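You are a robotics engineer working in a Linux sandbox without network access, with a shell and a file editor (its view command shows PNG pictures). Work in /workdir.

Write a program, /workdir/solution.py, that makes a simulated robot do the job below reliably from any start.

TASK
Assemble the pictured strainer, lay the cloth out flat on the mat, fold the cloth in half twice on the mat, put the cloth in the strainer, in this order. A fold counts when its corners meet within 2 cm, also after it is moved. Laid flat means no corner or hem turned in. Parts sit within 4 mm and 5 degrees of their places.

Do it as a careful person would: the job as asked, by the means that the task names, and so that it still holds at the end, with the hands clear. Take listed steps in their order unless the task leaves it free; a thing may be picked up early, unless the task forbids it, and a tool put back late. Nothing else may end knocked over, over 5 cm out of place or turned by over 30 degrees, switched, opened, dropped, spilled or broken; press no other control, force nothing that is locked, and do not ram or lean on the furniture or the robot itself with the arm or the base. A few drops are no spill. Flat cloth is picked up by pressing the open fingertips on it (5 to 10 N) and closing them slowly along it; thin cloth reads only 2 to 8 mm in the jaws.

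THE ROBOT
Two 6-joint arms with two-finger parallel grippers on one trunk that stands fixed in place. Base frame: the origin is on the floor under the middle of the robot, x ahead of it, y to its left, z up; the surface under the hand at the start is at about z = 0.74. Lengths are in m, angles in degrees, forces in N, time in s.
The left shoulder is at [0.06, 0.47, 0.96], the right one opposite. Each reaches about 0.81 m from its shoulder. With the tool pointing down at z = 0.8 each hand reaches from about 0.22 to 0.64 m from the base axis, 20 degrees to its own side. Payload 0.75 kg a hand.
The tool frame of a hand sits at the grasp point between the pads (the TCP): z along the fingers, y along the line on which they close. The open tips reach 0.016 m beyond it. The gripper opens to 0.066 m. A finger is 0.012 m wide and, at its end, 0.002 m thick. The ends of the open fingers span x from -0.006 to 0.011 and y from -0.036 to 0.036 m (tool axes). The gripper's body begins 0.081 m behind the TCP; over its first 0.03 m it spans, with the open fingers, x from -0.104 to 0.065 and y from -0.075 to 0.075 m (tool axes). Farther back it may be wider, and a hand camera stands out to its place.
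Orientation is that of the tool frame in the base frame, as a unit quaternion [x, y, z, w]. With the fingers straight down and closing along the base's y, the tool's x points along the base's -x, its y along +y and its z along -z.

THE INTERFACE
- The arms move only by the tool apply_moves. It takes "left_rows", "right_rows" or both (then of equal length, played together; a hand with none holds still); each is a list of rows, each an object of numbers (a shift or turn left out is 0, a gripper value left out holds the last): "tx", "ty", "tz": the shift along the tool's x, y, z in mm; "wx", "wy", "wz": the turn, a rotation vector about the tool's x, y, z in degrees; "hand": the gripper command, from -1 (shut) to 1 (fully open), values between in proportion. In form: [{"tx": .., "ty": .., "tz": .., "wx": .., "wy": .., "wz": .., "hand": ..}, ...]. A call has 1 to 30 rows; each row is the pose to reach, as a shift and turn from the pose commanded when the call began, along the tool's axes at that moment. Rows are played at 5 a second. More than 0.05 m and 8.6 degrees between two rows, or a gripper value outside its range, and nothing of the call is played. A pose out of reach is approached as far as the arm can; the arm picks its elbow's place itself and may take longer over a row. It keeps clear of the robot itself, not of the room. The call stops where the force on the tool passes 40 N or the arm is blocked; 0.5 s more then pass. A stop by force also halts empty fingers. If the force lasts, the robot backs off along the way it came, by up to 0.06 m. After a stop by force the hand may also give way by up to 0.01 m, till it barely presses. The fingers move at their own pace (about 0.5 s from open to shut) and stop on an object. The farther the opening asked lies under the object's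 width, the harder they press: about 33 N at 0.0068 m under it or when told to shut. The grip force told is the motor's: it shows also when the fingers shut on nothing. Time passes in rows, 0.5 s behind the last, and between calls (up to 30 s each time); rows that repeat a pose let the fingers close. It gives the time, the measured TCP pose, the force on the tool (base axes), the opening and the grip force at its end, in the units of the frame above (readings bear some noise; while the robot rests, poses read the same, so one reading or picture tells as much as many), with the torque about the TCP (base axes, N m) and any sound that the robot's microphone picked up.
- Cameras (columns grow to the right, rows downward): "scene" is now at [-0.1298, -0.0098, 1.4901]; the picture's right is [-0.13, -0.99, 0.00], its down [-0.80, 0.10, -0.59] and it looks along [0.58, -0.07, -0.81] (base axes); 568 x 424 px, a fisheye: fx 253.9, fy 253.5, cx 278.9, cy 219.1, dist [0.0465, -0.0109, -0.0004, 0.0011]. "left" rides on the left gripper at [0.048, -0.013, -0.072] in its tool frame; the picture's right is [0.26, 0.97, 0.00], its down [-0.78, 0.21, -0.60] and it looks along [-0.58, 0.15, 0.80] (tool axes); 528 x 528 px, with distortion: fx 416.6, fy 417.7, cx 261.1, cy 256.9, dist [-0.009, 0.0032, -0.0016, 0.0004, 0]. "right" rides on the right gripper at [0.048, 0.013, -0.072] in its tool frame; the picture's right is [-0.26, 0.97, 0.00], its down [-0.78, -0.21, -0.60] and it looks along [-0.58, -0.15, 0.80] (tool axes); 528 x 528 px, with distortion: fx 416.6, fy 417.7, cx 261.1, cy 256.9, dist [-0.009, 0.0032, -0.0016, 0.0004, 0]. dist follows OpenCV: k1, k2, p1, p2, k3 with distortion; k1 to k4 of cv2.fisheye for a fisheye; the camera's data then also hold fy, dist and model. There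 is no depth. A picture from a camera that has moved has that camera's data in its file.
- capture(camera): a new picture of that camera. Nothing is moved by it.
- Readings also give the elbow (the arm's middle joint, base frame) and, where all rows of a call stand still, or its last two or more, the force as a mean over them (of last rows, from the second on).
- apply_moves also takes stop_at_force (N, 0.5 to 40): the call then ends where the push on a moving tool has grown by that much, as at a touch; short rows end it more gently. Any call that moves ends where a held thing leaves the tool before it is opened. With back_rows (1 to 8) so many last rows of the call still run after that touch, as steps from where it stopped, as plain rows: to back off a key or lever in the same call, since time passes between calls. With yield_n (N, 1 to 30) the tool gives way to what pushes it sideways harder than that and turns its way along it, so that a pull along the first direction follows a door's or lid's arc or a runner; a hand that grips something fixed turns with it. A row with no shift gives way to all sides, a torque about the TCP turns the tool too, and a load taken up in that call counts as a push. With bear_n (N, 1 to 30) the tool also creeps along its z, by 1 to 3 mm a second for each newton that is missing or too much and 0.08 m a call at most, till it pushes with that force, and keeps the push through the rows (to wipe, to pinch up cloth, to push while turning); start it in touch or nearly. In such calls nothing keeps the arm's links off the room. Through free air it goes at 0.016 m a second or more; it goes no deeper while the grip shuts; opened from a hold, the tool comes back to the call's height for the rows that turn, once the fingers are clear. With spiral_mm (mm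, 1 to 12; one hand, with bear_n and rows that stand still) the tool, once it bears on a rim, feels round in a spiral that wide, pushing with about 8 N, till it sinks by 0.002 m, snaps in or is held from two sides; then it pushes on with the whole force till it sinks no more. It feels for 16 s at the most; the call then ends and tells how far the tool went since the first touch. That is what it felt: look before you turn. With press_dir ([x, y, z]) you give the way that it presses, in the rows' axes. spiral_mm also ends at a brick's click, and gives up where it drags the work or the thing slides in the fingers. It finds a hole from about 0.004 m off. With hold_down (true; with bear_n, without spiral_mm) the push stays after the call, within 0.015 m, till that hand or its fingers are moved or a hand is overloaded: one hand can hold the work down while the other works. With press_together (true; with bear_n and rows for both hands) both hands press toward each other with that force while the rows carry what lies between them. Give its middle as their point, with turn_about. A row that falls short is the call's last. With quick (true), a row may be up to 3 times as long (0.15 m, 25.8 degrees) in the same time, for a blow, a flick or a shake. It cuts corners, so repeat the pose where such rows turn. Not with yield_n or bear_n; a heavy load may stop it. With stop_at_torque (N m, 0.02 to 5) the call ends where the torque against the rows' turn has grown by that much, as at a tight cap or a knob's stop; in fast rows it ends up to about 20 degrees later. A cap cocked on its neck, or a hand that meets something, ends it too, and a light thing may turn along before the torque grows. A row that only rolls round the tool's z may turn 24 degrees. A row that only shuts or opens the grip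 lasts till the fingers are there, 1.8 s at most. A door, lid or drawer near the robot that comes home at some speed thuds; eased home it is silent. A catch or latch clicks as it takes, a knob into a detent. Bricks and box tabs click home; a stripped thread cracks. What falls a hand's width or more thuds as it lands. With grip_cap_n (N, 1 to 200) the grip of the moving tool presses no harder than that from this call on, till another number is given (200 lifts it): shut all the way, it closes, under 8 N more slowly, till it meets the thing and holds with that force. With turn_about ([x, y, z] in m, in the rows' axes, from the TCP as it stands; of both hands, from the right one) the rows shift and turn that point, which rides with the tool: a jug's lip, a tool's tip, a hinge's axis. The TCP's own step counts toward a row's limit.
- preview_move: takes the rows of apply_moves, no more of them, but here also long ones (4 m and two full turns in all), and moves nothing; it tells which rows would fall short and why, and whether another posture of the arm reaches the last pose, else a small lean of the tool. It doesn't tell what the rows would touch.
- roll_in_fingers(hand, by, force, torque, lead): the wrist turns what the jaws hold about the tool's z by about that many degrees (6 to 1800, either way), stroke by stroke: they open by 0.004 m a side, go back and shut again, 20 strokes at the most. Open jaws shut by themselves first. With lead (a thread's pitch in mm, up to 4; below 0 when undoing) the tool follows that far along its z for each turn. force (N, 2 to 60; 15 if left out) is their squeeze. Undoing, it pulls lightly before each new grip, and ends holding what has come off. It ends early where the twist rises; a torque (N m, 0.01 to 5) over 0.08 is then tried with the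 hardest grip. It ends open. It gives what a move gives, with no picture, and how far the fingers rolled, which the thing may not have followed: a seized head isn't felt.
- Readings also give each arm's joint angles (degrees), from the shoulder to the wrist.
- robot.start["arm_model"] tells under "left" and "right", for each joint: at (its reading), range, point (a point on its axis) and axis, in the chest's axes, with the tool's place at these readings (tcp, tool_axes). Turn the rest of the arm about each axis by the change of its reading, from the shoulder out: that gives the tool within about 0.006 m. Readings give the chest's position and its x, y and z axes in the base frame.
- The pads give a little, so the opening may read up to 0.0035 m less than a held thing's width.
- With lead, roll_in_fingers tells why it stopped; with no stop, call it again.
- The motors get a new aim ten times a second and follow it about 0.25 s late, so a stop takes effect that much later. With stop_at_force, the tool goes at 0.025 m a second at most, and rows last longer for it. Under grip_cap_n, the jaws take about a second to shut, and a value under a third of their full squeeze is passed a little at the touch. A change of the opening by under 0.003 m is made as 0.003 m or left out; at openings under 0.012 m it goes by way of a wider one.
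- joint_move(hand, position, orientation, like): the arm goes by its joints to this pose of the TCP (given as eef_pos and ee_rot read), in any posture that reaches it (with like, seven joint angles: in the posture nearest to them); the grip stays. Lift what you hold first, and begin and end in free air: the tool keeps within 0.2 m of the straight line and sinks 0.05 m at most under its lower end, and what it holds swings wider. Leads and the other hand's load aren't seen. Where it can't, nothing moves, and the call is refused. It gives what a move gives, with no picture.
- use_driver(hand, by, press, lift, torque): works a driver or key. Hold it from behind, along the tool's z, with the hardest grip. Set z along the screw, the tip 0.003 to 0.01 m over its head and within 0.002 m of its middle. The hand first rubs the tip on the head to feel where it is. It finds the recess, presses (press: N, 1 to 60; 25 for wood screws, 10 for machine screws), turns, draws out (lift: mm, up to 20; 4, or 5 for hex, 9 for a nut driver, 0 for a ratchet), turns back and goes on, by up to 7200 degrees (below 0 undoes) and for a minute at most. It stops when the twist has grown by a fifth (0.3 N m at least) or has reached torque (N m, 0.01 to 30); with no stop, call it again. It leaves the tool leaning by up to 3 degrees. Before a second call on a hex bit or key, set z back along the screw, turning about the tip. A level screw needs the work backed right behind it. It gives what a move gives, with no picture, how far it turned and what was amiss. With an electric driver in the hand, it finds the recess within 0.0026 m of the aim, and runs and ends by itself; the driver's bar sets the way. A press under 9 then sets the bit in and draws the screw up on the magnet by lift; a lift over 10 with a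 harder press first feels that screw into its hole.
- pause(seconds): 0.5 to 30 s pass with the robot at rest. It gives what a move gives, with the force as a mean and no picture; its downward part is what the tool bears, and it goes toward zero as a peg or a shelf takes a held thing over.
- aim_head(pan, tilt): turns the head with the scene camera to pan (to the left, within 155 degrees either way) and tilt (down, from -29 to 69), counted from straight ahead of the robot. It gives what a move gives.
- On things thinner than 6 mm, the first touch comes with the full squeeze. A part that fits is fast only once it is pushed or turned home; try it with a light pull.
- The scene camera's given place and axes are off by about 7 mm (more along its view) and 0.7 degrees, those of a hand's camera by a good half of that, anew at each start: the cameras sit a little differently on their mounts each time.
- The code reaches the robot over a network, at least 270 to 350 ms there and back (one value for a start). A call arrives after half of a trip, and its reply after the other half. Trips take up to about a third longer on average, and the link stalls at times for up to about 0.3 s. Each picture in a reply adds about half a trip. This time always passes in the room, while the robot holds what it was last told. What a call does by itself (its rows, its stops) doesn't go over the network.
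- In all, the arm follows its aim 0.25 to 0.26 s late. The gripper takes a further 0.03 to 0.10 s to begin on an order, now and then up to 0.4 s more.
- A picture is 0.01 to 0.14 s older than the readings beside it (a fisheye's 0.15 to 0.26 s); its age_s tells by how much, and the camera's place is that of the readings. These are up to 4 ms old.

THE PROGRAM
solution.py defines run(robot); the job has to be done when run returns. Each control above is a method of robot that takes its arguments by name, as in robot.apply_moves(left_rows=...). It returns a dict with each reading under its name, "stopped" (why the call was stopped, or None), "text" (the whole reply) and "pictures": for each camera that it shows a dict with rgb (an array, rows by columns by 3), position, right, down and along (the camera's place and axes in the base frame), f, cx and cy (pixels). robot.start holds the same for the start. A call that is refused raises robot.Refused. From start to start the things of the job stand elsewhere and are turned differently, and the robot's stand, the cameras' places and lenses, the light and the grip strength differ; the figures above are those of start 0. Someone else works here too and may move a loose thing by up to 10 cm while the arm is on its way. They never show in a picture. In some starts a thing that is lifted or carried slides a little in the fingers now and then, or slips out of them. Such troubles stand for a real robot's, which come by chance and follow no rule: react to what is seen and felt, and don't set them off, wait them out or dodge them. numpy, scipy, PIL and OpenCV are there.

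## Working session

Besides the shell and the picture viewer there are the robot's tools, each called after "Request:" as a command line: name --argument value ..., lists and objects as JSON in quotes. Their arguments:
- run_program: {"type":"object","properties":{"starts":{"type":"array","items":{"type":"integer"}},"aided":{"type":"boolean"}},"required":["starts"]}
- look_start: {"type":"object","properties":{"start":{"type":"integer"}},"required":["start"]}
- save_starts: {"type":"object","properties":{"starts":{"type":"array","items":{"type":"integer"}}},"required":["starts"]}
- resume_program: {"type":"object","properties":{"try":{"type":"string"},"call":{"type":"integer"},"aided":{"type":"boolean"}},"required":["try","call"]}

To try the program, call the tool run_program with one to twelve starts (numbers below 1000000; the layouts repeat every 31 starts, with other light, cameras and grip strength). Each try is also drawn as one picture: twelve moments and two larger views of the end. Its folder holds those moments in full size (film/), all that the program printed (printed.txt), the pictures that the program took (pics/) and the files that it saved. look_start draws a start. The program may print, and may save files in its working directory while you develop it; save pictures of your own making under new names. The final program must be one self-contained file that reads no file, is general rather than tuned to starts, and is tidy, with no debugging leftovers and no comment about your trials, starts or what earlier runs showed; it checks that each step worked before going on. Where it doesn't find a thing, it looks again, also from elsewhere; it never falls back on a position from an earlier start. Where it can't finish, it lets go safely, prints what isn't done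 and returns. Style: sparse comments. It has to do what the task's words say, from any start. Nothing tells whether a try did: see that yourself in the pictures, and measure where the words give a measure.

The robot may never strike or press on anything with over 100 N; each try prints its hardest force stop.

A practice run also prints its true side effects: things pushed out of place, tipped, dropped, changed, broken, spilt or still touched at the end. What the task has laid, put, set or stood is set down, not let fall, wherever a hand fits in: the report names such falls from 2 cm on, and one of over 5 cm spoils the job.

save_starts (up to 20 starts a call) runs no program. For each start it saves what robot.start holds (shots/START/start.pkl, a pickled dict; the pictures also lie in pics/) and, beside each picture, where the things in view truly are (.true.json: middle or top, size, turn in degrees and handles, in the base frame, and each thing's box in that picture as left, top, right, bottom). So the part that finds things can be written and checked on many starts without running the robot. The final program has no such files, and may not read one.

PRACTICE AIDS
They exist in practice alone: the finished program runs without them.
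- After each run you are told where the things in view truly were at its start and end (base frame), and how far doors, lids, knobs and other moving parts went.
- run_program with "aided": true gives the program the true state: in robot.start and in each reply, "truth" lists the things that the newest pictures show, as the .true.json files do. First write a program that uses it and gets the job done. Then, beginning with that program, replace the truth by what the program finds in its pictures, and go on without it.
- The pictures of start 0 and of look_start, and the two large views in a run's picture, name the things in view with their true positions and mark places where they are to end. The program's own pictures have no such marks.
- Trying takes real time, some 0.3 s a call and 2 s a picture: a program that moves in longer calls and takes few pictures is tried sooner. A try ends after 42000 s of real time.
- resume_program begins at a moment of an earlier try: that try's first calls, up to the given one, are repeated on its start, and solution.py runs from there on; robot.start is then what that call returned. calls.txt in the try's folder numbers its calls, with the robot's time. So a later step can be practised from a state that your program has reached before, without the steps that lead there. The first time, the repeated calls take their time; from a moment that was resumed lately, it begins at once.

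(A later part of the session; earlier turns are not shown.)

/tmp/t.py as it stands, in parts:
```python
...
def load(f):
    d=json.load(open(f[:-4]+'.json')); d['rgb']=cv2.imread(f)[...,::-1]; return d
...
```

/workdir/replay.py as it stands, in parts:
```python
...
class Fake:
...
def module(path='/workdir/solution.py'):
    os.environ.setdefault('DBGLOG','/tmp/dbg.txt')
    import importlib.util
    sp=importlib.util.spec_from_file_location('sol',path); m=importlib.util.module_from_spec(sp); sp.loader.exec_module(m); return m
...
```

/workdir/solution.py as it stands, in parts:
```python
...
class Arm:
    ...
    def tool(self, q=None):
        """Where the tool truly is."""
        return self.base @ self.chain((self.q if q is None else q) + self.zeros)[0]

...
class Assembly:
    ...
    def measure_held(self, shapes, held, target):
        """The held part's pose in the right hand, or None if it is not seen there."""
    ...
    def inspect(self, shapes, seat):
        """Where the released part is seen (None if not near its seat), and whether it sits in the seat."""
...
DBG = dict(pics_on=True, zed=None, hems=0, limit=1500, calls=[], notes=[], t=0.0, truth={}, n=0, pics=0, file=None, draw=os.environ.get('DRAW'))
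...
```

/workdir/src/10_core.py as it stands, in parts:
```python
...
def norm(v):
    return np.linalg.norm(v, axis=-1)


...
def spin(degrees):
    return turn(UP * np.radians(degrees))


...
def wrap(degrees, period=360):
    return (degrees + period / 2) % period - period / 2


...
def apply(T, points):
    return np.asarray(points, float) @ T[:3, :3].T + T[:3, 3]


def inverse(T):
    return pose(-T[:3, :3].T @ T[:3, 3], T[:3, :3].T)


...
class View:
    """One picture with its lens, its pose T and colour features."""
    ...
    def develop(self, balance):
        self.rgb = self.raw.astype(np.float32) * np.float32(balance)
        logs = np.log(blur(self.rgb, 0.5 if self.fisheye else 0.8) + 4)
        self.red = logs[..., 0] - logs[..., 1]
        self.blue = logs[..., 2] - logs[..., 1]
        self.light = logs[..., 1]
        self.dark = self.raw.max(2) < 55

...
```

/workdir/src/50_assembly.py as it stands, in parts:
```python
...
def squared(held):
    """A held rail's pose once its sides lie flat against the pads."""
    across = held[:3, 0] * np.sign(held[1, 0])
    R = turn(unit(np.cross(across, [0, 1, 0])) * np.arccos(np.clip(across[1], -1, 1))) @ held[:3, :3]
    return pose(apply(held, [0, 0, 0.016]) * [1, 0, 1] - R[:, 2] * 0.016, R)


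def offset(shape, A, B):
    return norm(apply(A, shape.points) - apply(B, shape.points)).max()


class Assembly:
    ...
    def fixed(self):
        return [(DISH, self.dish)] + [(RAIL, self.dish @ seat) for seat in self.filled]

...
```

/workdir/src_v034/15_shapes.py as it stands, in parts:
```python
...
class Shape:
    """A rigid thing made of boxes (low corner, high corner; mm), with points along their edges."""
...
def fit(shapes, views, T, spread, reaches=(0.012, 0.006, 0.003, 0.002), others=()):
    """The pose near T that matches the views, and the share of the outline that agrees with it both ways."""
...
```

```bash
cd /workdir && grep -v "calib\|errors" runs/035_start5/dbg.txt | cut -c1-120 | sed -n 111,260p | grep -v "side dish\|grasp\|rail again\|0.023 1\|0.0195 1\|0.016 1\|0.013 1"; python3 - <<'EOF'
import pickle,numpy as np
st,calls,notes=pickle.load(open('runs/035_start5/log.pkl','rb'))
# true rail poses during the first two placements
for i in list(range(62,80))+list(range(161,176)):
    r=calls[i-1][2]
    if isinstance(r,str): continue
    t=[x for x in r.get('truth',[]) if x['name']=='bearer rail' and x['centre'][0]<0.5]
    d=[x for x in r.get('truth',[]) if x['name']=='stoneware dish']
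    print(i,calls[i-1][0],[(x['centre'],x['yaw'],x['size']) for x in t],[x['centre'] for x in d],r.get('right_ft_force'))
EOF
```

```text
[247 398s p54] held 0.9107 [ 1.7  0.1 -1.7  0.7 -0.2  0.3]
[252 405s p54] eased 0.0105 1 [-0.3 -0.2 10.8  0.1 -0.1  0.1]
[253 406s p54] eased 0.0055 1 [-0.1 -0.4  6.6  0.1  0.  -0.1]
[254 407s p54] eased 0.0016 1 [ 0.1 -0.5  4.8  0.1 -0.   0. ]
[255 410s p54] eased 0.0018 4 [ 1.  -0.7  2.7  0.2  0.  -0.1]
[256 411s p54] eased -0.001 1 [ 1.7 -0.6  0.8  0.2 -0.1 -0.1]
[263 419s p56] inspect 0.8904 [ 2.2 -0.1  1.5 -1.7 -2.3  0. ] 0.0063
[273 433s p57] gripped 0.015 [ 0.2 -0.3 -0.8  0.   0.1 -0.3]
[279 440s p59] held 0.9107 [ 1.6  0.1 -0.8  0.6 -0.3  0.6]
[284 447s p59] eased 0.0105 1 [-0.   0.8 10.8 -0.1  0.  -0.1]
[285 448s p59] eased 0.0055 1 [-0.1  0.5  5.8 -0.1  0.1  0.2]
[286 449s p59] eased 0.0008 1 [ 0.1  0.5  5.  -0.  -0.1  0.2]
[287 452s p59] eased 0.002 4 [ 0.1 -0.4  1.9 -0.1 -0.4  0.2]
[288 453s p59] eased -0.001 1 [-0.2 -0.8 -0.7 -0.2 -0.2  0.1]
[295 461s p61] inspect 0.8971 [ 0.9 -0.1 -2.9  0.3 -2.5  0.3] 0.0044
[302 471s p62] gripped 0.015 [-0.5 -0.  -1.1  0.1  0.2 -0.2]
[308 478s p64] held 0.8136 [ 1.7  0.3 -1.2  0.6 -0.3  0.4]
[313 485s p64] eased 0.0105 1 [ 1.1 -0.1 11.6 -0.1 -0.3 -0.3]
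[314 486s p64] eased 0.0055 1 [ 0.4  0.1  7.3 -0.2 -0.6  0.1]
[315 487s p64] eased 0.0023 1 [ 0.4  0.1  4.7 -0.2 -0.7  0.2]
[316 490s p64] eased 0.0017 4 [ 0.2 -0.4  2.3  0.  -0.3  0.4]
[317 491s p64] eased -0.001 1 [ 1.6 -0.5  0.2  0.1 -0.6  0.4]
[324 499s p66] inspect 0.9104 [ 1.9 -0.4 -2.8  0.3 -2.6  0.5] 0.005
[334 513s p67] gripped 0.015 [ 0.7  0.9 -0.3  0.2  0.2  0.2]
[340 520s p69] held 0.8973 [ 1.7 -0.6 -1.3  0.7 -0.3 -0.1]
[345 527s p69] eased 0.0105 1 [ 0.3  1.1 11.9  0.1 -0.3  0.2]
[346 528s p69] eased 0.0055 1 [ 0.2  0.5  7.7  0.1 -0.4  0.3]
[347 530s p69] eased 0.0047 4 [-1.7 -0.9  5.5  0.  -0.3  0.2]
[348 532s p69] eased 0.0005 1 [-1.1 -1.1  5.3  0.1 -0.4  0.1]
[349 535s p69] eased 0.0023 4 [ 0.5 -0.   4.5  0.3 -0.7 -0. ]
[350 536s p69] eased -0.0005 1 [ 0.6 -0.3  1.6  0.4 -0.9 -0. ]
[351 539s p69] eased -0.0014 4 [-0.2 -3.   1.   0.2 -0.7 -0.4]
[358 547s p71] inspect 0.8873 [-0.1 -1.5  2.1 -1.7 -2.7 -0.1] 0.0066
[365 558s p72] gripped 0.015 [ 0.6 -0.5 -0.3 -0.1  0.   0.2]
[371 565s p74] held 0.8525 [ 2.2 -0.6 -1.8  0.3 -0.3 -0.3]
[376 571s p74] eased 0.0105 1 [-0.2  0.2 11.3  0.1 -0.   0. ]
[377 572s p74] eased 0.0055 1 [ 0.  -0.1  8.9  0.  -0.1 -0. ]
[378 575s p74] eased 0.0059 4 [-1.6  0.3  5.4  0.1 -0.1  0.1]
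[379 576s p74] eased 0.0004 1 [ 0.2  0.8  4.9  0.2 -0.4  0.1]
[380 579s p74] eased 0.0019 4 [ 1.2  1.1  2.5  0.1 -0.4 -0.1]
[381 580s p74] eased -0.001 1 [ 1.   1.1  1.3  0.1 -0.6 -0.2]
[388 588s p76] inspect 0.863 [ 0.8  2.5  1.9 -1.7 -2.7  0.3] 0.007
[398 602s p77] gripped 0.015 [-0.3 -0.   0.8 -0.1  0.  -0.1]
[404 609s p79] held 0.8448 [ 1.2  0.5 -0.6  0.7 -0.3  0.2]
[409 616s p79] eased 0.0105 1 [-0.7 -0.2 11.7 -0.2  0.   0. ]
[410 617s p79] eased 0.0055 1 [ 0.  -0.3  6.3 -0.2  0.  -0. ]
[411 618s p79] eased 0.0013 1 [ 0.3 -0.1  5.1 -0.2 -0.  -0. ]
[412 621s p79] eased 0.0021 4 [ 0.1  0.5  2.2 -0.  -0.  -0.1]
[413 622s p79] eased -0.001 1 [ 0.2  0.4  1.4 -0.   0.  -0.1]
[414 625s p79] eased -0.0016 4 [ 1.8  0.8  1.5  0.1 -0.4 -0.4]
[415 626s p79] eased -0.001 1 [ 1.8  0.9  1.5  0.1 -0.5 -0.4]
[416 630s p79] eased -0.0015 4 [ 0.4  0.2  1.  -0.1 -0.  -0.1]
[423 638s p81] inspect 0.8889 [ 1.   0.8  1.8 -1.6 -2.4  0.3] 0.0063
[423 638s p81] FAILED a rail could not be set into its notches Traceback (most recent call last):
  File "solution.py", line 2725, in run
    assemble(rig, mat)
    ~~~~~~~~^^^^^^^^^^
  File "solution.py", line 1361, in assemble
    raise Failed('a rail could not be set into its notches')
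<run_path>.Failed: a rail could not be set into its notches

[424 638s p82] cpu 24.3551
62 capture [([0.326, -0.375, 0.826], -90.0, [0.272, 0.016, 0.034])] [[0.398, -0.375, 0.765]] None
63 apply_moves [([0.323, -0.374, 0.814], -90.0, [0.272, 0.016, 0.034])] [[0.398, -0.375, 0.765]] [-0.1, -1.0, 0.5]
64 apply_moves [([0.322, -0.373, 0.813], -90.0, [0.272, 0.016, 0.034])] [[0.398, -0.375, 0.765]] [0.5, -1.0, 0.5]
65 apply_moves [([0.322, -0.372, 0.809], -90.0, [0.272, 0.016, 0.034])] [[0.398, -0.375, 0.765]] [1.0, 0.0, 0.9]
66 apply_moves [([0.323, -0.372, 0.807], -90.0, [0.272, 0.016, 0.034])] [[0.398, -0.375, 0.765]] [0.0, -0.7, 0.7]
67 apply_moves [([0.323, -0.372, 0.804], -90.0, [0.272, 0.016, 0.034])] [[0.398, -0.375, 0.765]] [-0.1, 0.5, 0.6]
68 apply_moves [([0.322, -0.373, 0.799], -90.0, [0.272, 0.016, 0.034])] [[0.398, -0.375, 0.765]] [1.2, 0.1, 0.9]
69 apply_moves [([0.322, -0.372, 0.796], -90.0, [0.272, 0.016, 0.034])] [[0.398, -0.375, 0.765]] [1.1, 0.1, 1.7]
70 apply_moves [([0.322, -0.372, 0.795], -90.0, [0.272, 0.016, 0.034])] [[0.398, -0.375, 0.765]] [-0.7, -1.1, 3.8]
71 apply_moves [([0.322, -0.372, 0.795], -90.0, [0.272, 0.016, 0.034])] [[0.398, -0.375, 0.765]] [-0.8, -2.2, 13.3]
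72 apply_moves [([0.323, -0.372, 0.795], -90.0, [0.272, 0.016, 0.034])] [[0.398, -0.375, 0.765]] [1.6, 0.6, 1.1]
73 apply_moves [([0.323, -0.372, 0.795], -90.0, [0.272, 0.016, 0.034])] [[0.398, -0.375, 0.765]] [2.4, 1.0, -1.1]
74 apply_moves [([0.321, -0.374, 0.795], -91.0, [0.272, 0.016, 0.034])] [[0.398, -0.375, 0.765]] [-4.1, -3.3, 13.0]
75 apply_moves [([0.321, -0.374, 0.795], -91.0, [0.272, 0.016, 0.034])] [[0.398, -0.375, 0.765]] [-1.1, -0.5, 1.3]
76 apply_moves [([0.321, -0.374, 0.795], -91.0, [0.272, 0.016, 0.034])] [[0.398, -0.375, 0.765]] [-0.8, -0.5, -1.3]
77 apply_moves [([0.321, -0.374, 0.795], -91.0, [0.272, 0.016, 0.034])] [[0.398, -0.375, 0.765]] [-0.5, -0.7, -1.4]
78 apply_moves [([0.321, -0.374, 0.795], -91.0, [0.272, 0.016, 0.034])] [[0.398, -0.375, 0.765]] [0.3, -0.5, -2.2]
79 capture [([0.321, -0.374, 0.795], -91.0, [0.272, 0.016, 0.034])] [[0.398, -0.375, 0.765]] None
161 apply_moves [([0.323, -0.372, 0.804], -90.0, [0.272, 0.016, 0.034])] [[0.398, -0.375, 0.765]] [0.7, 1.9, 1.7]
162 apply_moves [([0.323, -0.373, 0.799], -90.0, [0.272, 0.016, 0.034])] [[0.398, -0.375, 0.765]] [0.7, -0.1, 0.8]
163 apply_moves [([0.323, -0.373, 0.795], -90.0, [0.272, 0.016, 0.034])] [[0.398, -0.375, 0.765]] [-1.1, 0.3, 9.1]
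164 apply_moves [([0.323, -0.373, 0.795], -90.0, [0.272, 0.016, 0.034])] [[0.398, -0.375, 0.765]] [-3.4, -0.9, 15.8]
165 apply_moves [([0.323, -0.373, 0.795], -90.0, [0.272, 0.016, 0.034])] [[0.398, -0.375, 0.765]] [-5.1, -3.2, 14.4]
166 apply_moves [([0.324, -0.373, 0.795], -90.0, [0.272, 0.016, 0.034])] [[0.398, -0.375, 0.765]] [-3.8, -0.6, -0.1]
167 apply_moves [([0.323, -0.372, 0.795], -90.0, [0.272, 0.016, 0.034])] [[0.398, -0.375, 0.765]] [0.7, -1.0, 3.2]
168 apply_moves [([0.323, -0.372, 0.795], -90.0, [0.272, 0.016, 0.034])] [[0.398, -0.375, 0.765]] [0.8, -0.3, 2.9]
169 apply_moves [([0.323, -0.373, 0.793], -90.0, [0.272, 0.016, 0.034])] [[0.398, -0.375, 0.765]] [-2.4, -1.9, 1.2]
170 apply_moves [([0.323, -0.374, 0.791], -90.0, [0.272, 0.016, 0.034])] [[0.398, -0.375, 0.765]] [-1.6, 0.5, 0.6]
171 apply_moves [([0.323, -0.374, 0.791], -90.0, [0.272, 0.016, 0.034])] [[0.398, -0.375, 0.765]] [-1.8, 0.0, -1.1]
172 apply_moves [([0.323, -0.374, 0.791], -90.0, [0.272, 0.016, 0.034])] [[0.398, -0.375, 0.765]] [-0.2, -0.5, -1.9]
173 apply_moves [([0.323, -0.374, 0.791], -90.0, [0.272, 0.016, 0.034])] [[0.398, -0.375, 0.765]] [-0.2, -0.4, -1.8]
174 capture [([0.323, -0.374, 0.791], -90.0, [0.272, 0.016, 0.034])] [[0.398, -0.375, 0.765]] None
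175 apply_moves [([0.323, -0.374, 0.791], -90.0, [0.272, 0.016, 0.034])] [[0.398, -0.375, 0.765]] [-0.6, 0.5, -2.0]
```

```bash
cd /workdir && cat replay.py; cat sv.py; ls runs | sed 's/_start.*//' | sort | uniq -c | tail -36 | tr '\n' ' '; du -sh runs; df -h . | tail -1
```

```text
"""replay.py RUN_DIR [draw]: runs solution.py on the logged replies of a try"""
import sys,os,pickle,glob,cv2,numpy as np,runpy,shutil
class End(BaseException): pass
class Fake:
    class Refused(Exception): pass
    def __init__(s,d):
        s.start,s.calls,s.notes=pickle.load(open(d+'/log.pkl','rb')); s.i=0
        s.pics=[f for f in sorted(glob.glob(d+'/pics/*.png'),key=lambda f:int(os.path.basename(f).split('_')[0])) if not os.path.basename(f).startswith('000_')]
        n=sum(len(c[2]['pictures']) for c in s.calls if not isinstance(c[2],str)); s.pics=s.pics[len(s.pics)-n:]; s.k=0
    def __getattr__(s,name):
        def call(**k):
            if s.i>=len(s.calls) or s.calls[s.i][0]!=name: raise End(f'replay ends at call {s.i}')
            r=s.calls[s.i][2]; s.i+=1
            if isinstance(r,str): raise s.Refused(r)
            r=dict(r); r['pictures']={c:dict(p) for c,p in r['pictures'].items()}
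            for c,p in r['pictures'].items():
                assert c in s.pics[s.k]; p['rgb']=cv2.imread(s.pics[s.k])[...,::-1].copy(); s.k+=1
            return r
        return call
def module(path='/workdir/solution.py'):
    os.environ.setdefault('DBGLOG','/tmp/dbg.txt')
    import importlib.util
    sp=importlib.util.spec_from_file_location('sol',path); m=importlib.util.module_from_spec(sp); sp.loader.exec_module(m); return m
if __name__=='__main__':
    if len(sys.argv)>2:
        shutil.rmtree('/workdir/draw',ignore_errors=True); os.makedirs('/workdir/draw'); os.environ['DRAW']='/workdir/draw'
    try: module().run(Fake(sys.argv[1]))
    except End as e: print(e)
"""Offline access to the Sights of a run: sights(run) -> list of (pic index, views, centre, true corners)"""
import replay,pickle,numpy as np,cv2,sys,os
from pv import pics
m=replay.module()
def load(run):
    start,calls,notes=pickle.load(open(f'/workdir/runs/{run}/log.pkl','rb'))
    P=pics(run); metas=[(c,p) for call in calls if not isinstance(call[2],str) for c,p in call[2]['pictures'].items()]
    N={k['index']:k for t,n,k in notes if t=='view'}
    def raw(i):
        p=dict(metas[i-1][1]); p['rgb']=cv2.imread(P[i-1])[...,::-1].copy(); return p
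    cache=f'/workdir/runs/{run}/cal.pkl'
    for t,n,k in notes:
        if t=='cal': pickle.dump((k['mat'],k['cams'],k['true_mat']),open(cache,'wb'))
    if not os.path.exists(cache):
        dbg=m.dbg; m.dbg=lambda *a:None; m.DBG['pics']=0
        rec=m.Recorder(replay.Fake('/workdir/runs/'+run)); rig=m.Rig(rec); mat=m.calibrate(rig); m.dbg=dbg
        pickle.dump((mat,{a.name:(a.balance,a.fingers) for a in rig.arms}|{'scene':(rig.scene_balance,None)},np.array(m.truth('mat')[0]['top']) if m.truth('mat') else None),open(cache,'wb'))
    mat,cams,true_mat=pickle.load(open(cache,'rb'))
    def get(i):
        v=m.View(raw(i),*cams[metas[i-1][0]]); v.T=N[i]['T']; v.index=i; v.name=metas[i-1][0]; return v
    out=[]
    for t,n,k in notes:
        if t=='sight':
            c=m.apply(mat,np.array(k['cloth'][0]['own_corners'])-true_mat) if k['cloth'] else None
            out.append((k['views'][-1] if k['views'] else 0,k['views'],k['centre'],c))
    return mat,get,out
def mosaic(views,plan):
    best=np.zeros(plan.shape); im=np.zeros(plan.shape+(3,),np.float32)
    for v in views:
        rgb,dark,seen=plan.map(v,v.rgb,v.dark); q=seen*(dark<0.5)*(v.eye[2]-plan.z)/m.norm(plan.points-v.eye)**2
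        if not best.any(): q=q*10
        im[q>best]=rgb[q>best]; best=np.maximum(best,q)
    return np.ascontiguousarray(np.uint8(np.clip(im,0,255))[...,::-1])
def draw(views,centre,c,label,half=0.22,extra=None):
    plan=m.Plan(m.at(centre,m.MAT_TOP),half,half,0.001); im=mosaic(views,plan)
    pt=lambda p:tuple(int(x) for x in np.round(plan.cell(p))[::-1])
    if extra: extra(im,pt)
    im=np.ascontiguousarray(im[::-1,::-1]); pt2=lambda p:tuple(plan.shape[0]-1-x for x in pt(p))
    if c is not None:
        for k,p in enumerate(c): cv2.circle(im,pt2(p),3,(255,0,0),-1); cv2.putText(im,str(k),tuple(np.add(pt2(p),4)),0,0.5,(255,0,0),2)
    cv2.putText(im,label,(4,20),0,0.7,(0,0,255),2); return im
if __name__=='__main__':
    from mont import mont
    ims=[]
    for spec in sys.argv[3:]:
        run,idx=spec.split(':'); mat,get,S=load(run)
        for k in (range(len(S)) if idx=='*' else map(int,idx.split(','))):
            if k<len(S):
                i,vs,centre,c=S[k]; ims.append(draw([get(j) for j in vs],centre if c is None else (c.max(0)+c.min(0))/2,c,f'{run[4:].replace("start","s")} #{k} p{i}'))
    mont(ims,'/workdir/v/a.png',int(sys.argv[1]),float(sys.argv[2]))
      1 002       1 003       4 004       3 005       2 006       4 007      12 008      12 009       1 010       1 011       1 012       1 013       1 014       1 015       1 016      12 017      12 018      12 019      12 020      10 021       1 022      10 023      10 024      10 025      10 026      10 027       1 028       1 029      10 030      10 031      10 032      10 033      10 034       8 035 5.7G	runs
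/dev/vda        252G  7.6G   74G  10% /
```

```bash
cd /workdir && mkdir -p held && cp solution.py held/sol035.py && ls runs/034_start0 && cat > an51.py <<'EOF'
"""an51.py SOLUTION RUN...: dumps the side-view measurements of runs"""
import sys,pickle,replay,numpy as np
for run in sys.argv[2:]:
    m=replay.module(sys.argv[1]); out=[]; A=m.Assembly; sv,mh,ins=A.side_views,A.measure_held,A.inspect; last={}
    def side(s,t):
        d=s.dish.copy(); v=sv(s,t); last.update(views=v,before=d); return v
    def pack(s,kind,shapes,guess,res):
        vs=[dict(raw=v.raw,T=v.T,f=v.f,c=v.c,dist=v.dist,hidden=v.hidden,balance=v.arm.balance) for v in last['views']]
        out.append(dict(run=run,n=m.DBG['n'],kind=kind,rail=shapes==[m.RAIL],views=vs,before=last['before'],dish=s.dish.copy(),filled=list(s.filled),guess=guess,res=res,truth=dict(m.DBG['truth']),square=s.rig.right.width<0.0165,tool=s.rig.right.tool()))
    def held(s,shapes,h,t):
        r=mh(s,shapes,h,t); T=s.rig.right.tool(); pack(s,'held',shapes,h,None if r is None else T@r); return r
    def insp(s,shapes,seat):
        r=ins(s,shapes,seat); pack(s,'inspect',shapes,seat,r[0]); return r
    A.side_views,A.measure_held,A.inspect=side,held,insp
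    if hasattr(m,'do_laundry'): m.do_laundry=lambda *a:(_ for _ in ()).throw(replay.End('done'))
    try: m.run(replay.Fake('/workdir/runs/'+run))
    except replay.End as e: pass
    pickle.dump(out,open(f'held/{run}.pkl','wb')); print(run,len(out),flush=True)
EOF
(python3 an51.py held/sol035.py 035_start0 035_start3 035_start5 035_start9 & python3 an51.py held/sol035.py 035_start12 035_start13 035_start14 035_start15; wait)
```

```text
calls.txt
dbg.txt
film
film.png
log.pkl
pics
printed.txt
solution.py
035_start12 8
035_start0 8
035_start13 8
035_start3 10
035_start14 13
FAILED a rail could not be set into its notches
035_start5 22
035_start15 8
035_start9 11
```

```bash
cd /workdir && for r in 008 009 017 018 019 020 021 023 024 025 026 027 030 034; do d=$(ls -d runs/${r}_start* | head -1); echo $r $(grep -c "inspect" $d/dbg.txt) $(grep -c "def side_views\|def measure_held(self, shapes, held, target)\|def inspect(self, shapes, seat)" $d/solution.py) $(ls -d runs/${r}_start* | sed 's/.*start//' | tr '\n' ' '); done
```

```text
008 2 3 0 1 10 11 2 3 4 5 6 7 8 9
009 2 3 0 1 10 11 2 3 4 5 6 7 8 9
017 8 3 0 1 10 11 2 3 4 5 6 7 8 9
018 5 3 0 1 10 11 2 3 4 5 6 7 8 9
019 4 3 0 1 10 11 2 3 4 5 6 7 8 9
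020 0 3 0 1 10 11 12 2 3 4 5 6 7 9
021 0 3 0 1 2 3 4 5 6 7 8 9
023 0 3 0 1 2 3 4 5 6 7 8 9
024 0 3 0 1 10 11 2 4 5 6 7 8
025 0 3 0 1 10 11 2 3 4 5 6 7
026 0 3 0 10 11 2 3 4 6 7 8 9
027 0 3 0 1 10 11 3 4 5 7 8 9
030 0 3 0 1 2 3 4 5 6 7 8 9
034 8 3 0 1 12 13 15 2 3 4 5 9
```

```bash
cd /workdir && f(){ for d in "$@"; do r=$(basename $d); timeout 200 python3 an51.py $d/solution.py $r 2>&1 | tail -1; done; }; (f runs/018_start* runs/034_start{0,1,12,13,15} & f runs/019_start* runs/034_start{2,3,4,5,9}; wait) | tr '\n' ';'
```

```text
Still running in the background as job /tmp/bash_jobs.1000/c9764f569ffb (pid 7728).
```

```bash
cd /workdir && cat > an52.py <<'EOF'
"""held / inspected part relative to the dish: error against the truth under several ways of registering the views"""
import sys,glob,pickle,replay,numpy as np
m=replay.module('/workdir/held/sol035.py')
def mk(d):
    v=m.View.__new__(m.View); v.raw=d['raw']; v.T=d['T'].copy(); v.f,v.c,v.dist,v.hidden,v.fisheye=d['f'],d['c'],d['dist'],d['hidden'],False; v.develop(d['balance']); return v
def err(e,part,dish):
    t=e['truth']; D=np.array(t['stoneware dish'][0]['centre']); yaw=m.wrap(t['stoneware dish'][0]['yaw'],90)
    p=m.apply(m.inverse(dish),m.apply(part,[0,0,0.017 if e['rail'] else 0.018]))-[0,0,0.025]
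    c=[m.spin(-yaw)@(np.array(x['centre'])-D) for x in t['bearer rail' if e['rail'] else 'strainer']]
    return (p-min(c,key=lambda q:m.norm(q-p)))*1000
R=np.radians
MODES={'xyz':[.004,.004,.004,1e-5,1e-5,.01],'xy':[.004,.004,1e-5,1e-5,1e-5,.01],'all':[.004,.004,.004,R(.5),R(.5),.01],'tight':[.002,.002,.0004,R(.04),R(.04),.005]}
def one(e):
    views=[mk(d) for d in e['views']]; dish=e['dish']; fixed=[(m.DISH,dish)]+[(m.RAIL,dish@s) for s in e['filled']]
    shapes=[m.RAIL] if e['rail'] else [m.SIEVE,m.SIEVE_RIM]
    spread=m.NEAR_SEAT if e['kind']=='inspect' else m.SQUARE_IN_HAND if e['square'] and e['rail'] else m.IN_HAND
    start=e['tool']@(m.squared(e['guess']) if e['square'] and e['rail'] else e['guess']) if e['kind']=='held' else dish@e['guess']
    if m.offset(shapes[0],start,e['res'])>0.01: start=e['res']
    out={'now':err(e,e['res'],dish)}; T0=[v.T.copy() for v in views]
    for name,sp in MODES.items():
        for v,T in zip(views,T0):
            v.T=T; D,a=m.fit([m.DISH_RIM],[v],dish,sp,(0.006,0.003,0.002),fixed[1:]); v.T=dish@m.inverse(D)@T if a>0.25 else T
        out[name]=err(e,m.fit(shapes,views,start,spread,others=fixed)[0],dish)
    for v,T in zip(views,T0): v.T=T
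    D,a=m.fit([m.DISH_RIM],views,dish,MODES['xyz'],(0.006,0.003,0.002),fixed[1:])
    for v,T in zip(views,T0): v.T=dish@m.inverse(D)@T
    out['both']=err(e,m.fit(shapes,views,start,spread,others=fixed)[0],dish)
    return out
if __name__=='__main__':
    res=[]
    for f in sorted(glob.glob(f'held/{sys.argv[1]}*.pkl')):
        for e in pickle.load(open(f,'rb')):
            if e['res'] is not None and len(e['views'])==2 and e['rail'] and 'stoneware dish' in e['truth']:
                o=one(e); res.append((e['run'],e['n'],e['kind'],len(e['filled']),o))
    pickle.dump(res,open(f'/tmp/held_{sys.argv[1]}.pkl','wb'))
    for kind in('held','inspect'):
        for name in res[0][4]:
            E=np.array([r[4][name] for r in res if r[2]==kind]); print(kind,name,len(E),'mean',E.mean(0).round(2),'sd',E.std(0).round(2),'max',np.abs(E).max(0).round(1))
EOF
sleep 240; cat /tmp/bash_jobs.1000/c9764f569ffb/stdout; ls held | wc -l
```

```text
018_start0 18;018_start1 15;019_start0 15;019_start1 29;018_start10 12;018_start11 18;019_start10 11;018_start2 10;018_start3 12;019_start11 25;018_start4 15;018_start5 18;018_start6 15;019_start2 8;018_start7 15;019_start3 13;018_start8 10;018_start9 19;019_start4 12;034_start0 16;034_start1 10;034_start12 8;019_start5 33;034_start13 4;034_start15 8;019_start6 27;019_start7 13;FileNotFoundError: [Errno 2] No such file or directory: '/workdir/runs/019_start8/log.pkl';019_start9 13;034_start2 9;034_start3 16;034_start4 8;034_start5 16;034_start9 8;42
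```

```bash
cd /workdir && time (python3 an52.py 03 > /tmp/o1.txt 2>&1 & python3 an52.py 019 > /tmp/o2.txt 2>&1; wait); cat /tmp/o1.txt /tmp/o2.txt
```

```text
held now 51 mean [ 0.41 -0.9  -0.52] sd [0.57 0.94 1.12] max [2.2 2.9 3. ]
held xyz 51 mean [ 0.28 -0.36 -0.28] sd [0.68 1.87 1.58] max [ 2.9 10.5  8.5]
held xy 51 mean [ 0.3  -0.53 -0.27] sd [0.49 0.62 0.8 ] max [1.6 1.7 1.8]
held all 51 mean [ 0.41 -0.55 -0.46] sd [0.62 1.84 1.61] max [2.  9.5 6.8]
held tight 51 mean [ 0.3  -0.57 -0.33] sd [0.47 0.57 0.69] max [1.6 1.6 1.6]
held both 51 mean [ 0.43 -0.91 -0.62] sd [0.53 0.72 0.88] max [1.9 2.4 2. ]
inspect now 49 mean [ 0.24 -0.51 -0.84] sd [0.45 0.65 0.87] max [1.2 2.2 2.9]
inspect xyz 49 mean [ 0.11 -0.22 -0.66] sd [0.4  0.51 0.43] max [1.  1.1 1.6]
inspect xy 49 mean [ 0.08 -0.18 -0.54] sd [0.39 0.42 0.43] max [0.9 1.1 1.4]
inspect all 49 mean [ 0.18 -0.32 -0.72] sd [0.36 0.39 0.35] max [0.9 1.2 1.5]
inspect tight 49 mean [ 0.12 -0.24 -0.66] sd [0.39 0.38 0.37] max [1.  1.1 1.3]
inspect both 49 mean [ 0.22 -0.39 -0.83] sd [0.4  0.44 0.45] max [1.3 1.7 1.6]
held now 115 mean [ 0.26 -0.24 -0.01] sd [0.72 1.   0.94] max [2.6 3.4 2.5]
held xyz 115 mean [-0.04  0.77  0.63] sd [1.11 3.59 2.88] max [ 3.2 12.6 10.5]
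held xy 115 mean [ 0.32 -0.46 -0.13] sd [0.71 0.86 0.84] max [2.6 2.9 2.5]
held all 115 mean [0.07 0.73 0.45] sd [1.1  3.71 2.86] max [ 3.4 13.6 10.1]
held tight 115 mean [ 0.33 -0.48 -0.2 ] sd [0.66 0.78 0.74] max [2.3 2.6 2.3]
held both 115 mean [ 0.22 -0.15  0.01] sd [0.77 1.51 1.19] max [2.4 6.5 5. ]
inspect now 37 mean [ 0.34 -0.23 -0.63] sd [0.62 0.63 0.6 ] max [1.8 1.7 1.7]
inspect xyz 37 mean [ 0.41 -0.56 -0.92] sd [0.56 0.54 0.32] max [1.6 1.5 1.5]
inspect xy 37 mean [ 0.43 -0.47 -0.75] sd [0.61 0.62 0.48] max [1.8 2.1 1.7]
inspect all 37 mean [ 0.47 -0.53 -0.92] sd [0.58 0.52 0.35] max [1.7 1.5 1.5]
inspect tight 37 mean [ 0.45 -0.5  -0.85] sd [0.58 0.55 0.39] max [1.8 1.8 1.6]
inspect both 37 mean [ 0.4  -0.42 -0.83] sd [0.63 0.75 0.68] max [1.6 2.4 2.3]
real	1m17.417s
user	1m33.237s
sys	0m32.631s
```

```bash
cd /workdir && cat > an53.py <<'EOF'
from an52 import *
BLOCK=m.Shape([[(-112,-112,-3),(112,112,39)]],None)
def one(e):
    views=[mk(d) for d in e['views']]; dish=e['dish']; fixed=[(m.DISH,dish)]+[(m.RAIL,dish@s) for s in e['filled']]
    shapes=[m.RAIL] if e['rail'] else [m.SIEVE,m.SIEVE_RIM]
    spread=m.NEAR_SEAT if e['kind']=='inspect' else m.SQUARE_IN_HAND if e['square'] and e['rail'] else m.IN_HAND
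    start=e['tool']@(m.squared(e['guess']) if e['square'] and e['rail'] else e['guess']) if e['kind']=='held' else dish@e['guess']
    if m.offset(shapes[0],start,e['res'])>0.01: start=e['res']
    out={'now':err(e,e['res'],dish)}; T0=[v.T.copy() for v in views]; ag={}
    hid=[(m.RAIL if e['rail'] else BLOCK,start)]+([(m.HAND,e['tool'])] if e['kind']=='held' else [])
    for name,sp,sh,others in (('tight',MODES['tight'],[m.DISH_RIM],fixed[1:]),('tight+hid',MODES['tight'],[m.DISH_RIM],fixed[1:]+hid),('z7+hid',[.002,.002,.0007,R(.06),R(.06),.005],[m.DISH_RIM],fixed[1:]+hid),('t2',[.001,.001,.0004,R(.04),R(.04),.003],[m.DISH_RIM],fixed[1:])):
        for v,T in zip(views,T0):
            v.T=T; D,a=m.fit(sh,[v],dish,sp,(0.004,0.002,0.002) if name=='t2' else (0.006,0.003,0.002),others); v.T=dish@m.inverse(D)@T if a>0.25 else T; ag.setdefault(name,[]).append(round(a,2))
        out[name]=err(e,m.fit(shapes,views,start,spread,others=fixed)[0],dish)
    return out,ag
res=[]
for f in sorted(glob.glob('held/0*.pkl')):
    for e in pickle.load(open(f,'rb')):
        if e['res'] is not None and len(e['views'])==2 and e['rail']==(sys.argv[1]=='rail') and 'stoneware dish' in e['truth'] and (not e['rail'] or e['run'][:3]!='018'):
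            o,ag=one(e); res.append((e['run'],e['n'],e['kind'],len(e['filled']),o,ag))
pickle.dump(res,open(f'/tmp/held_{sys.argv[1]}.pkl','wb'))
for kind in('held','inspect'):
    for name in res[0][4]:
        E=np.array([r[4][name] for r in res if r[2]==kind]); print(kind,name,len(E),'mean',E.mean(0).round(2),'sd',E.std(0).round(2),'max',np.abs(E).max(0).round(1),'agree',name!='now' and np.percentile([r[5][name] for r in res if r[2]==kind],[5,25,50]))
EOF
time (python3 an53.py rail > /tmp/o1.txt 2>&1 & python3 an53.py sieve > /tmp/o2.txt 2>&1; wait); cat /tmp/o1.txt /tmp/o2.txt
```

```text
held now 166 mean [ 0.31 -0.44 -0.16] sd [0.68 1.03 1.03] max [2.6 3.4 3. ] agree False
held tight 166 mean [ 0.32 -0.51 -0.24] sd [0.61 0.73 0.73] max [2.3 2.6 2.3] agree [0.29   0.4875 0.65  ]
held tight+hid 166 mean [ 0.33 -0.51 -0.24] sd [0.62 0.72 0.74] max [2.3 2.7 2.3] agree [0.34 0.62 0.83]
held z7+hid 166 mean [ 0.34 -0.56 -0.33] sd [0.59 0.67 0.67] max [2.2 2.4 2.1] agree [0.34   0.6175 0.83  ]
held t2 166 mean [ 0.32 -0.5  -0.24] sd [0.6  0.72 0.72] max [2.2 2.7 2.4] agree [0.2955 0.4775 0.65  ]
inspect now 86 mean [ 0.29 -0.39 -0.75] sd [0.53 0.66 0.77] max [1.8 2.2 2.9] agree False
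inspect tight 86 mean [ 0.26 -0.35 -0.74] sd [0.51 0.48 0.39] max [1.8 1.8 1.6] agree [0.41   0.7375 0.87  ]
inspect tight+hid 86 mean [ 0.26 -0.36 -0.74] sd [0.51 0.48 0.4 ] max [1.8 1.8 1.6] agree [0.4355 0.79   0.9   ]
inspect z7+hid 86 mean [ 0.26 -0.37 -0.77] sd [0.5  0.49 0.38] max [1.7 1.7 1.5] agree [0.4355 0.7875 0.9   ]
inspect t2 86 mean [ 0.26 -0.33 -0.74] sd [0.5  0.45 0.38] max [1.7 1.6 1.5] agree [0.41   0.7375 0.87  ]
held now 55 mean [ 0.22 -0.18 -0.26] sd [0.44 1.2  0.61] max [1.3 6.9 1.3] agree False
held tight 55 mean [ 0.25 -0.18 -0.14] sd [0.48 0.55 0.49] max [1.6 1.4 1.2] agree [0.28   0.3725 0.46  ]
held tight+hid 55 mean [ 0.03 -0.2  -0.19] sd [0.4  0.55 0.49] max [0.9 1.7 1.3] agree [0.139 0.405 0.68 ]
held z7+hid 55 mean [ 0.04 -0.22 -0.21] sd [0.4  0.54 0.49] max [0.9 1.7 1.3] agree [0.1135 0.405  0.68  ]
held t2 55 mean [ 0.16 -0.21 -0.16] sd [0.42 0.59 0.5 ] max [1.3 1.5 1.2] agree [0.27 0.38 0.47]
inspect now 41 mean [ 0.18 -0.49 -0.17] sd [0.47 0.72 0.5 ] max [1.7 2.6 1.7] agree False
inspect tight 41 mean [ 0.09 -0.19 -0.1 ] sd [0.45 0.51 0.5 ] max [1.4 1.2 1.6] agree [0.051 0.29  0.375]
inspect tight+hid 41 mean [ 0.12 -0.2  -0.15] sd [0.38 0.5  0.43] max [0.9 1.3 1. ] agree [0.   0.33 0.58]
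inspect z7+hid 41 mean [ 0.11 -0.2  -0.16] sd [0.38 0.49 0.42] max [0.9 1.2 1. ] agree [0.   0.33 0.58]
inspect t2 41 mean [ 0.06 -0.19 -0.12] sd [0.45 0.48 0.49] max [1.3 1.2 1.6] agree [0.0405 0.2925 0.37  ]
real	1m51.568s
user	2m12.334s
sys	0m46.500s
```

```bash
cd /workdir && python3 - <<'EOF'
import pickle,numpy as np
np.set_printoptions(suppress=True,precision=4,linewidth=200)
st,calls,notes=pickle.load(open('runs/035_start5/log.pkl','rb'))
for t,n,k in notes:
    if t=='play' and 178<=n<=190: print(n,k['arm'],((k['T'][:3,3]-k['G'][:3,3])*1000).round(1),k['G'][:3,3],np.degrees(k['q']-k['goal']).round(2),k['width'],calls[n-1][2]['right_ft_force'],[x['centre'] for x in calls[n-1][2].get('truth',[]) if x['name']=='bearer rail'])
EOF
for s in 9 14; do echo == $s; awk '/sieve again/{c++} c>=2' runs/035_start$s/dbg.txt | grep -v "0.023 1\|0.0195 1\|0.016 1" | cut -c1-120 | head -42; done
```

```text
178 right [-0.5 -0.2  1.9] [ 0.6347 -0.3956  0.8535] [-0.08 -0.21  0.03  0.19  0.21  0.12] 0.0659 [-6.5, -1.4, 0.0] [[0.323, -0.374, 0.791], [0.635, -0.387, 0.757], [0.71, -0.41, 0.757]]
180 right [-0.7 -0.5  2.7] [ 0.6342 -0.3963  0.7985] [-0.06 -0.82  1.08  0.07 -0.57  0.09] 0.0282 [0.7, 0.5, 1.5] [[0.323, -0.374, 0.791], [0.635, -0.387, 0.757], [0.71, -0.41, 0.757]]
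181 right [-0.7 -0.6 -1.4] [ 0.6342 -0.3963  0.7985] [-0.07  0.07  0.13  0.07 -0.02 -0.01] 0.0282 [-5.7, -0.9, 0.2] [[0.323, -0.374, 0.791], [0.635, -0.387, 0.757], [0.71, -0.41, 0.757]]
182 right [ 3.5 -0.5  4.5] [ 0.6342 -0.3963  0.7985] [-0.05  0.15 -1.19 -0.12  0.47 -0.01] 0.0282 [0.1, -0.4, -0.9] [[0.323, -0.374, 0.791], [0.635, -0.387, 0.757], [0.71, -0.41, 0.757]]
183 right [ 0.7  0.3 -0.8] [ 0.6342 -0.3963  0.7985] [-0.04  0.17 -0.17  0.18 -0.12 -0.01] 0.0282 [4.3, 0.6, 0.7] [[0.323, -0.374, 0.791], [0.635, -0.387, 0.757], [0.71, -0.41, 0.757]]
184 right [0.4 1.5 0.3] [ 0.6342 -0.3963  0.7635] [ 0.09  0.28 -0.61  0.16  0.45 -0.01] 0.0282 [0.9, -0.1, 1.1] [[0.323, -0.374, 0.791], [0.635, -0.387, 0.757], [0.71, -0.41, 0.757]]
185 right [-1.5  0.5 -4.3] [ 0.6342 -0.3963  0.7635] [ 0.08  0.49 -0.14 -0.05  0.11 -0.01] 0.0282 [7.0, 1.7, -1.9] [[0.323, -0.374, 0.791], [0.635, -0.387, 0.757], [0.71, -0.41, 0.757]]
186 right [-3.2 -0.3 -5. ] [ 0.6342 -0.3963  0.7635] [ 0.06  0.42  0.15 -0.15  0.29 -0.01] 0.0282 [3.3, 0.8, -2.1] [[0.323, -0.374, 0.791], [0.635, -0.387, 0.757], [0.71, -0.41, 0.757]]
187 right [-2.7 -0.  -3.5] [ 0.6342 -0.3963  0.8535] [ 0.07 -0.55  1.73 -0.12 -0.96 -0.03] 0.0282 [1.5, -0.1, -0.7] [[0.323, -0.374, 0.791], [0.635, -0.387, 0.757], [0.71, -0.41, 0.757]]
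188 right [-1.6 -0.4 -4.4] [ 0.6342 -0.3963  0.886 ] [ 0.03 -0.39  1.6  -0.14 -1.02 -0.04] 0.0282 [0.3, 0.2, -1.9] [[0.323, -0.374, 0.791], [0.635, -0.387, 0.757], [0.71, -0.41, 0.757]]
189 left [0.9 0.2 3.5] [0.34 0.56 0.98] [ 0.21 -0.19 -0.51 -0.29  0.45 -0.06] 0.0659 [2.3, -0.1, 0.8] [[0.323, -0.374, 0.791], [0.635, -0.387, 0.757], [0.71, -0.41, 0.757]]
189 right [3.4 1.  1.3] [ 0.34 -0.56  0.98] [ 0.43  0.41 -0.68 -0.07  0.18  0.7 ] 0.0659 [2.3, -0.1, 0.8] [[0.323, -0.374, 0.791], [0.635, -0.387, 0.757], [0.71, -0.41, 0.757]]
== 9
[182 307s p46] sieve again 1.0 [ 0.6  0.8  0.  -0.   0.   0.2]
[189 316s p46] at grasp [ 0.4  0.3 -0.7 -0.1  0.1 -0.1] 0.0243 0.024
[190 317s p46] gripped 0.0066 [-0.4  1.4 -0.9 -0.   0.1 -0.2]
[196 329s p48] side dish 2 0.5915 [-0.3 -0.3 -0.   0.   0.  -0.4]
[196 329s p48] held 0.7524 [-0.3 -0.8 -3.   0.7  1.1 -0.3]
[200 334s p48] eased 0.013 1 [-0.3 -0.3 13.1 -0.1 -0.  -0. ]
[201 335s p48] eased 0.0105 1 [ 0.1 -0.1  9.7 -0.1 -0.   0.1]
[202 336s p48] eased 0.0055 1 [ 1.  -0.8  5.8  0.  -0.1 -0.2]
[203 337s p48] eased 0.0008 1 [ 1.2 -0.7  2.4 -0.  -0.1 -0.1]
[204 338s p48] eased -0.001 1 [ 1.2 -0.7  1.9  0.1 -0.2 -0.2]
[205 341s p48] eased -0.0011 4 [ 0.5  0.3  1.5  0.1 -0.5 -0.1]
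[206 342s p48] eased -0.001 1 [ 0.6  0.5  1.4  0.1 -0.5  0. ]
[207 345s p48] eased -0.0016 4 [ 1.6  1.2  1.4  0.3 -0.5 -0. ]
[214 353s p50] side dish 2 0.5955 [ 0.4 -1.3 -0.   0.  -0.  -0.1]
[214 353s p50] inspect 0.8782 [ 2.3  0.3  6.9  1.6 -2.8 -0.2] 0.0154
[217 357s p51] sieve again 1.0 [ 0.1  2.7  0.  -0.   0.   0.2]
[219 360s p51] at grasp [ 0.   0.2 -0.1  0.2  0.2 -0.3] 0.0237 0.024
[220 362s p51] gripped 0.0066 [-0.2 -0.  -0.6  0.1  0.2 -0.2]
[226 368s p53] side dish 2 0.3686 [ 0.  -0.3 -0.   0.   0.  -0.3]
[226 368s p53] held 0.6947 [-2.1 -2.3 -7.5  0.1  4.1 -0.5]
[231 374s p55] side dish 2 0.5504 [ 0.2  0.  -0.  -0.   0.  -0.1]
[231 374s p55] held 0.7676 [ 0.3  0.2 -0.5 -0.   0.   0.1]
[235 379s p55] eased 0.013 1 [ 0.3  0.5 12.8  0.1 -0.2  0. ]
[236 380s p55] eased 0.0105 1 [ 0.2 -0.5 10.3 -0.1 -0.  -0.1]
[237 381s p55] eased 0.0055 1 [-0.2 -0.3  5.4 -0.  -0.1 -0.1]
[238 382s p55] eased 0.0004 1 [-0.1 -0.2  0.9 -0.   0.  -0.1]
[245 389s p57] side dish 2 0.4719 [ 0.2 -2.5  0.   0.  -0.  -0.2]
[245 389s p57] inspect 0.8007 [-0.6 -1.8  0.4  0.2 -0.2 -0.3] 0.0029
[247 396s p58] cpu 20.0472
== 14
[157 277s p41] sieve again 1.0 [-0.7 -0.4 -0.  -0.   0.  -0.2]
[163 285s p41] at grasp [-0.7 -0.  -0.2  0.   0.1 -0.1] 0.0237 0.024
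[164 286s p41] gripped 0.0066 [-0.8 -0.  -0.6  0.   0.1 -0.1]
[170 298s p43] side dish 2 0.5921 [-0.7 -0.1 -0.   0.   0.  -0.4]
[170 298s p43] held 0.7039 [-0.5 -0.2 -7.9  0.1  1.6  0.5]
[174 304s p43] eased 0.013 1 [ 1.2  1.6 14.8  0.3 -0.3  0.1]
[175 305s p43] eased 0.0105 1 [ 0.5  1.7 12.4  0.6 -0.5  0.2]
[176 306s p43] eased 0.0055 1 [ 0.4  1.1  8.6  0.8 -0.6  0.2]
[177 309s p43] eased 0.0056 4 [-2.3 -1.2  5.5  0.  -0.2  0.4]
[178 310s p43] eased 0.0005 1 [-0.7 -0.3  2.4  0.3 -0.3  0.3]
[179 311s p43] eased -0.001 1 [-1.  -0.3  0.8  0.2 -0.2  0.4]
[186 319s p45] side dish 2 0.4397 [-1.7  0.   0.   0.  -0.   0.3]
[186 319s p45] inspect 0.9213 [-1.  -0.2  2.8  2.  -0.1  0.2] 0.0069
[189 323s p46] sieve again 1.0 [-0.3  1.7  0.   0.  -0.  -0.2]
[191 327s p46] at grasp [ 0.6  0.1 -0.3  0.1  0.2 -0.1] 0.0242 0.024
[192 328s p46] gripped 0.0066 [-0.5 -0.3 -1.2 -0.2  0.2 -0.1]
[198 336s p48] side dish 2 0.5614 [-0.2 -0.1  0.   0.  -0.  -0.2]
[198 336s p48] held 0.7447 [-0.3 -2.2 -3.1 -0.2  1.6  0.4]
[202 341s p48] eased 0.013 1 [-0.1 -0.1 12.5  0.   0.  -0.2]
[203 342s p48] eased 0.0105 1 [ 0.2  0.2 11.1 -0.3 -0.4  0.3]
[204 343s p48] eased 0.0055 1 [ 0.4  1.2  8.1  0.  -0.6  0.2]
[205 346s p48] eased 0.0051 4 [-1.2  1.2  5.6 -0.2 -0.5  0. ]
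[206 347s p48] eased 0.0006 1 [-0.4  1.3  4.1 -0.  -0.5  0. ]
[207 351s p48] eased 0.0011 4 [ 1.2  2.5  4.5  0.1 -0.8  0.1]
[208 352s p48] eased -0.0005 1 [ 1.3  2.4  4.1  0.2 -0.8  0. ]
[209 355s p48] eased 0.0011 4 [-1.5 -0.8  2.2 -0.4 -0.4  0.1]
[210 356s p48] eased -0.001 1 [-1.2 -0.3  1.5 -0.4 -0.4  0.1]
[211 360s p48] eased -0.0015 4 [-0.6  1.6  1.2  0.1 -0.7 -0.3]
[218 368s p50] side dish 2 0.5625 [-0.2  0.  -0.   0.  -0.   0.1]
[218 368s p50] inspect 0.9365 [ 1.7  1.8  6.3  1.7 -2.8 -0. ] 0.0149
[221 372s p51] sieve again 1.0 [-0.3  1.6  0.   0.   0.  -0.1]
[223 376s p51] at grasp [ 0.5  0.2  0.5  0.1  0.  -0.1] 0.0242 0.024
[224 377s p51] gripped 0.0067 [-0.   0.3 -0.  -0.   0.1 -0.1]
[230 384s p53] side dish 2 0.3407 [-0.9 -0.1 -0.   0.   0.  -0.4]
[230 384s p53] held 0.701 [-1.3 -1.  -7.1 -0.2  4.2  0.3]
[235 390s p55] side dish 2 0.5803 [-0.7 -0.  -0.   0.   0.  -0.4]
[235 390s p55] held 0.6845 [ 0.4  0.3 -0.1  0.2 -0.1  0.1]
[239 396s p55] eased 0.013 1 [-0.4  0.1 12.3  0.3  0.1  0.2]
[240 397s p55] eased 0.0105 1 [-0.3 -1.7 10.1 -0.1  0.2 -0.1]
[241 398s p55] eased 0.0055 1 [ 0.9 -1.3  6.5  0.  -0.2 -0.3]
[242 399s p55] eased 0.0015 1 [ 1.2 -0.9  4.6  0.  -0.3 -0.2]
[243 402s p55] eased 0.0016 4 [-0.   0.2  2.7  0.2 -0.  -0.1]
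```

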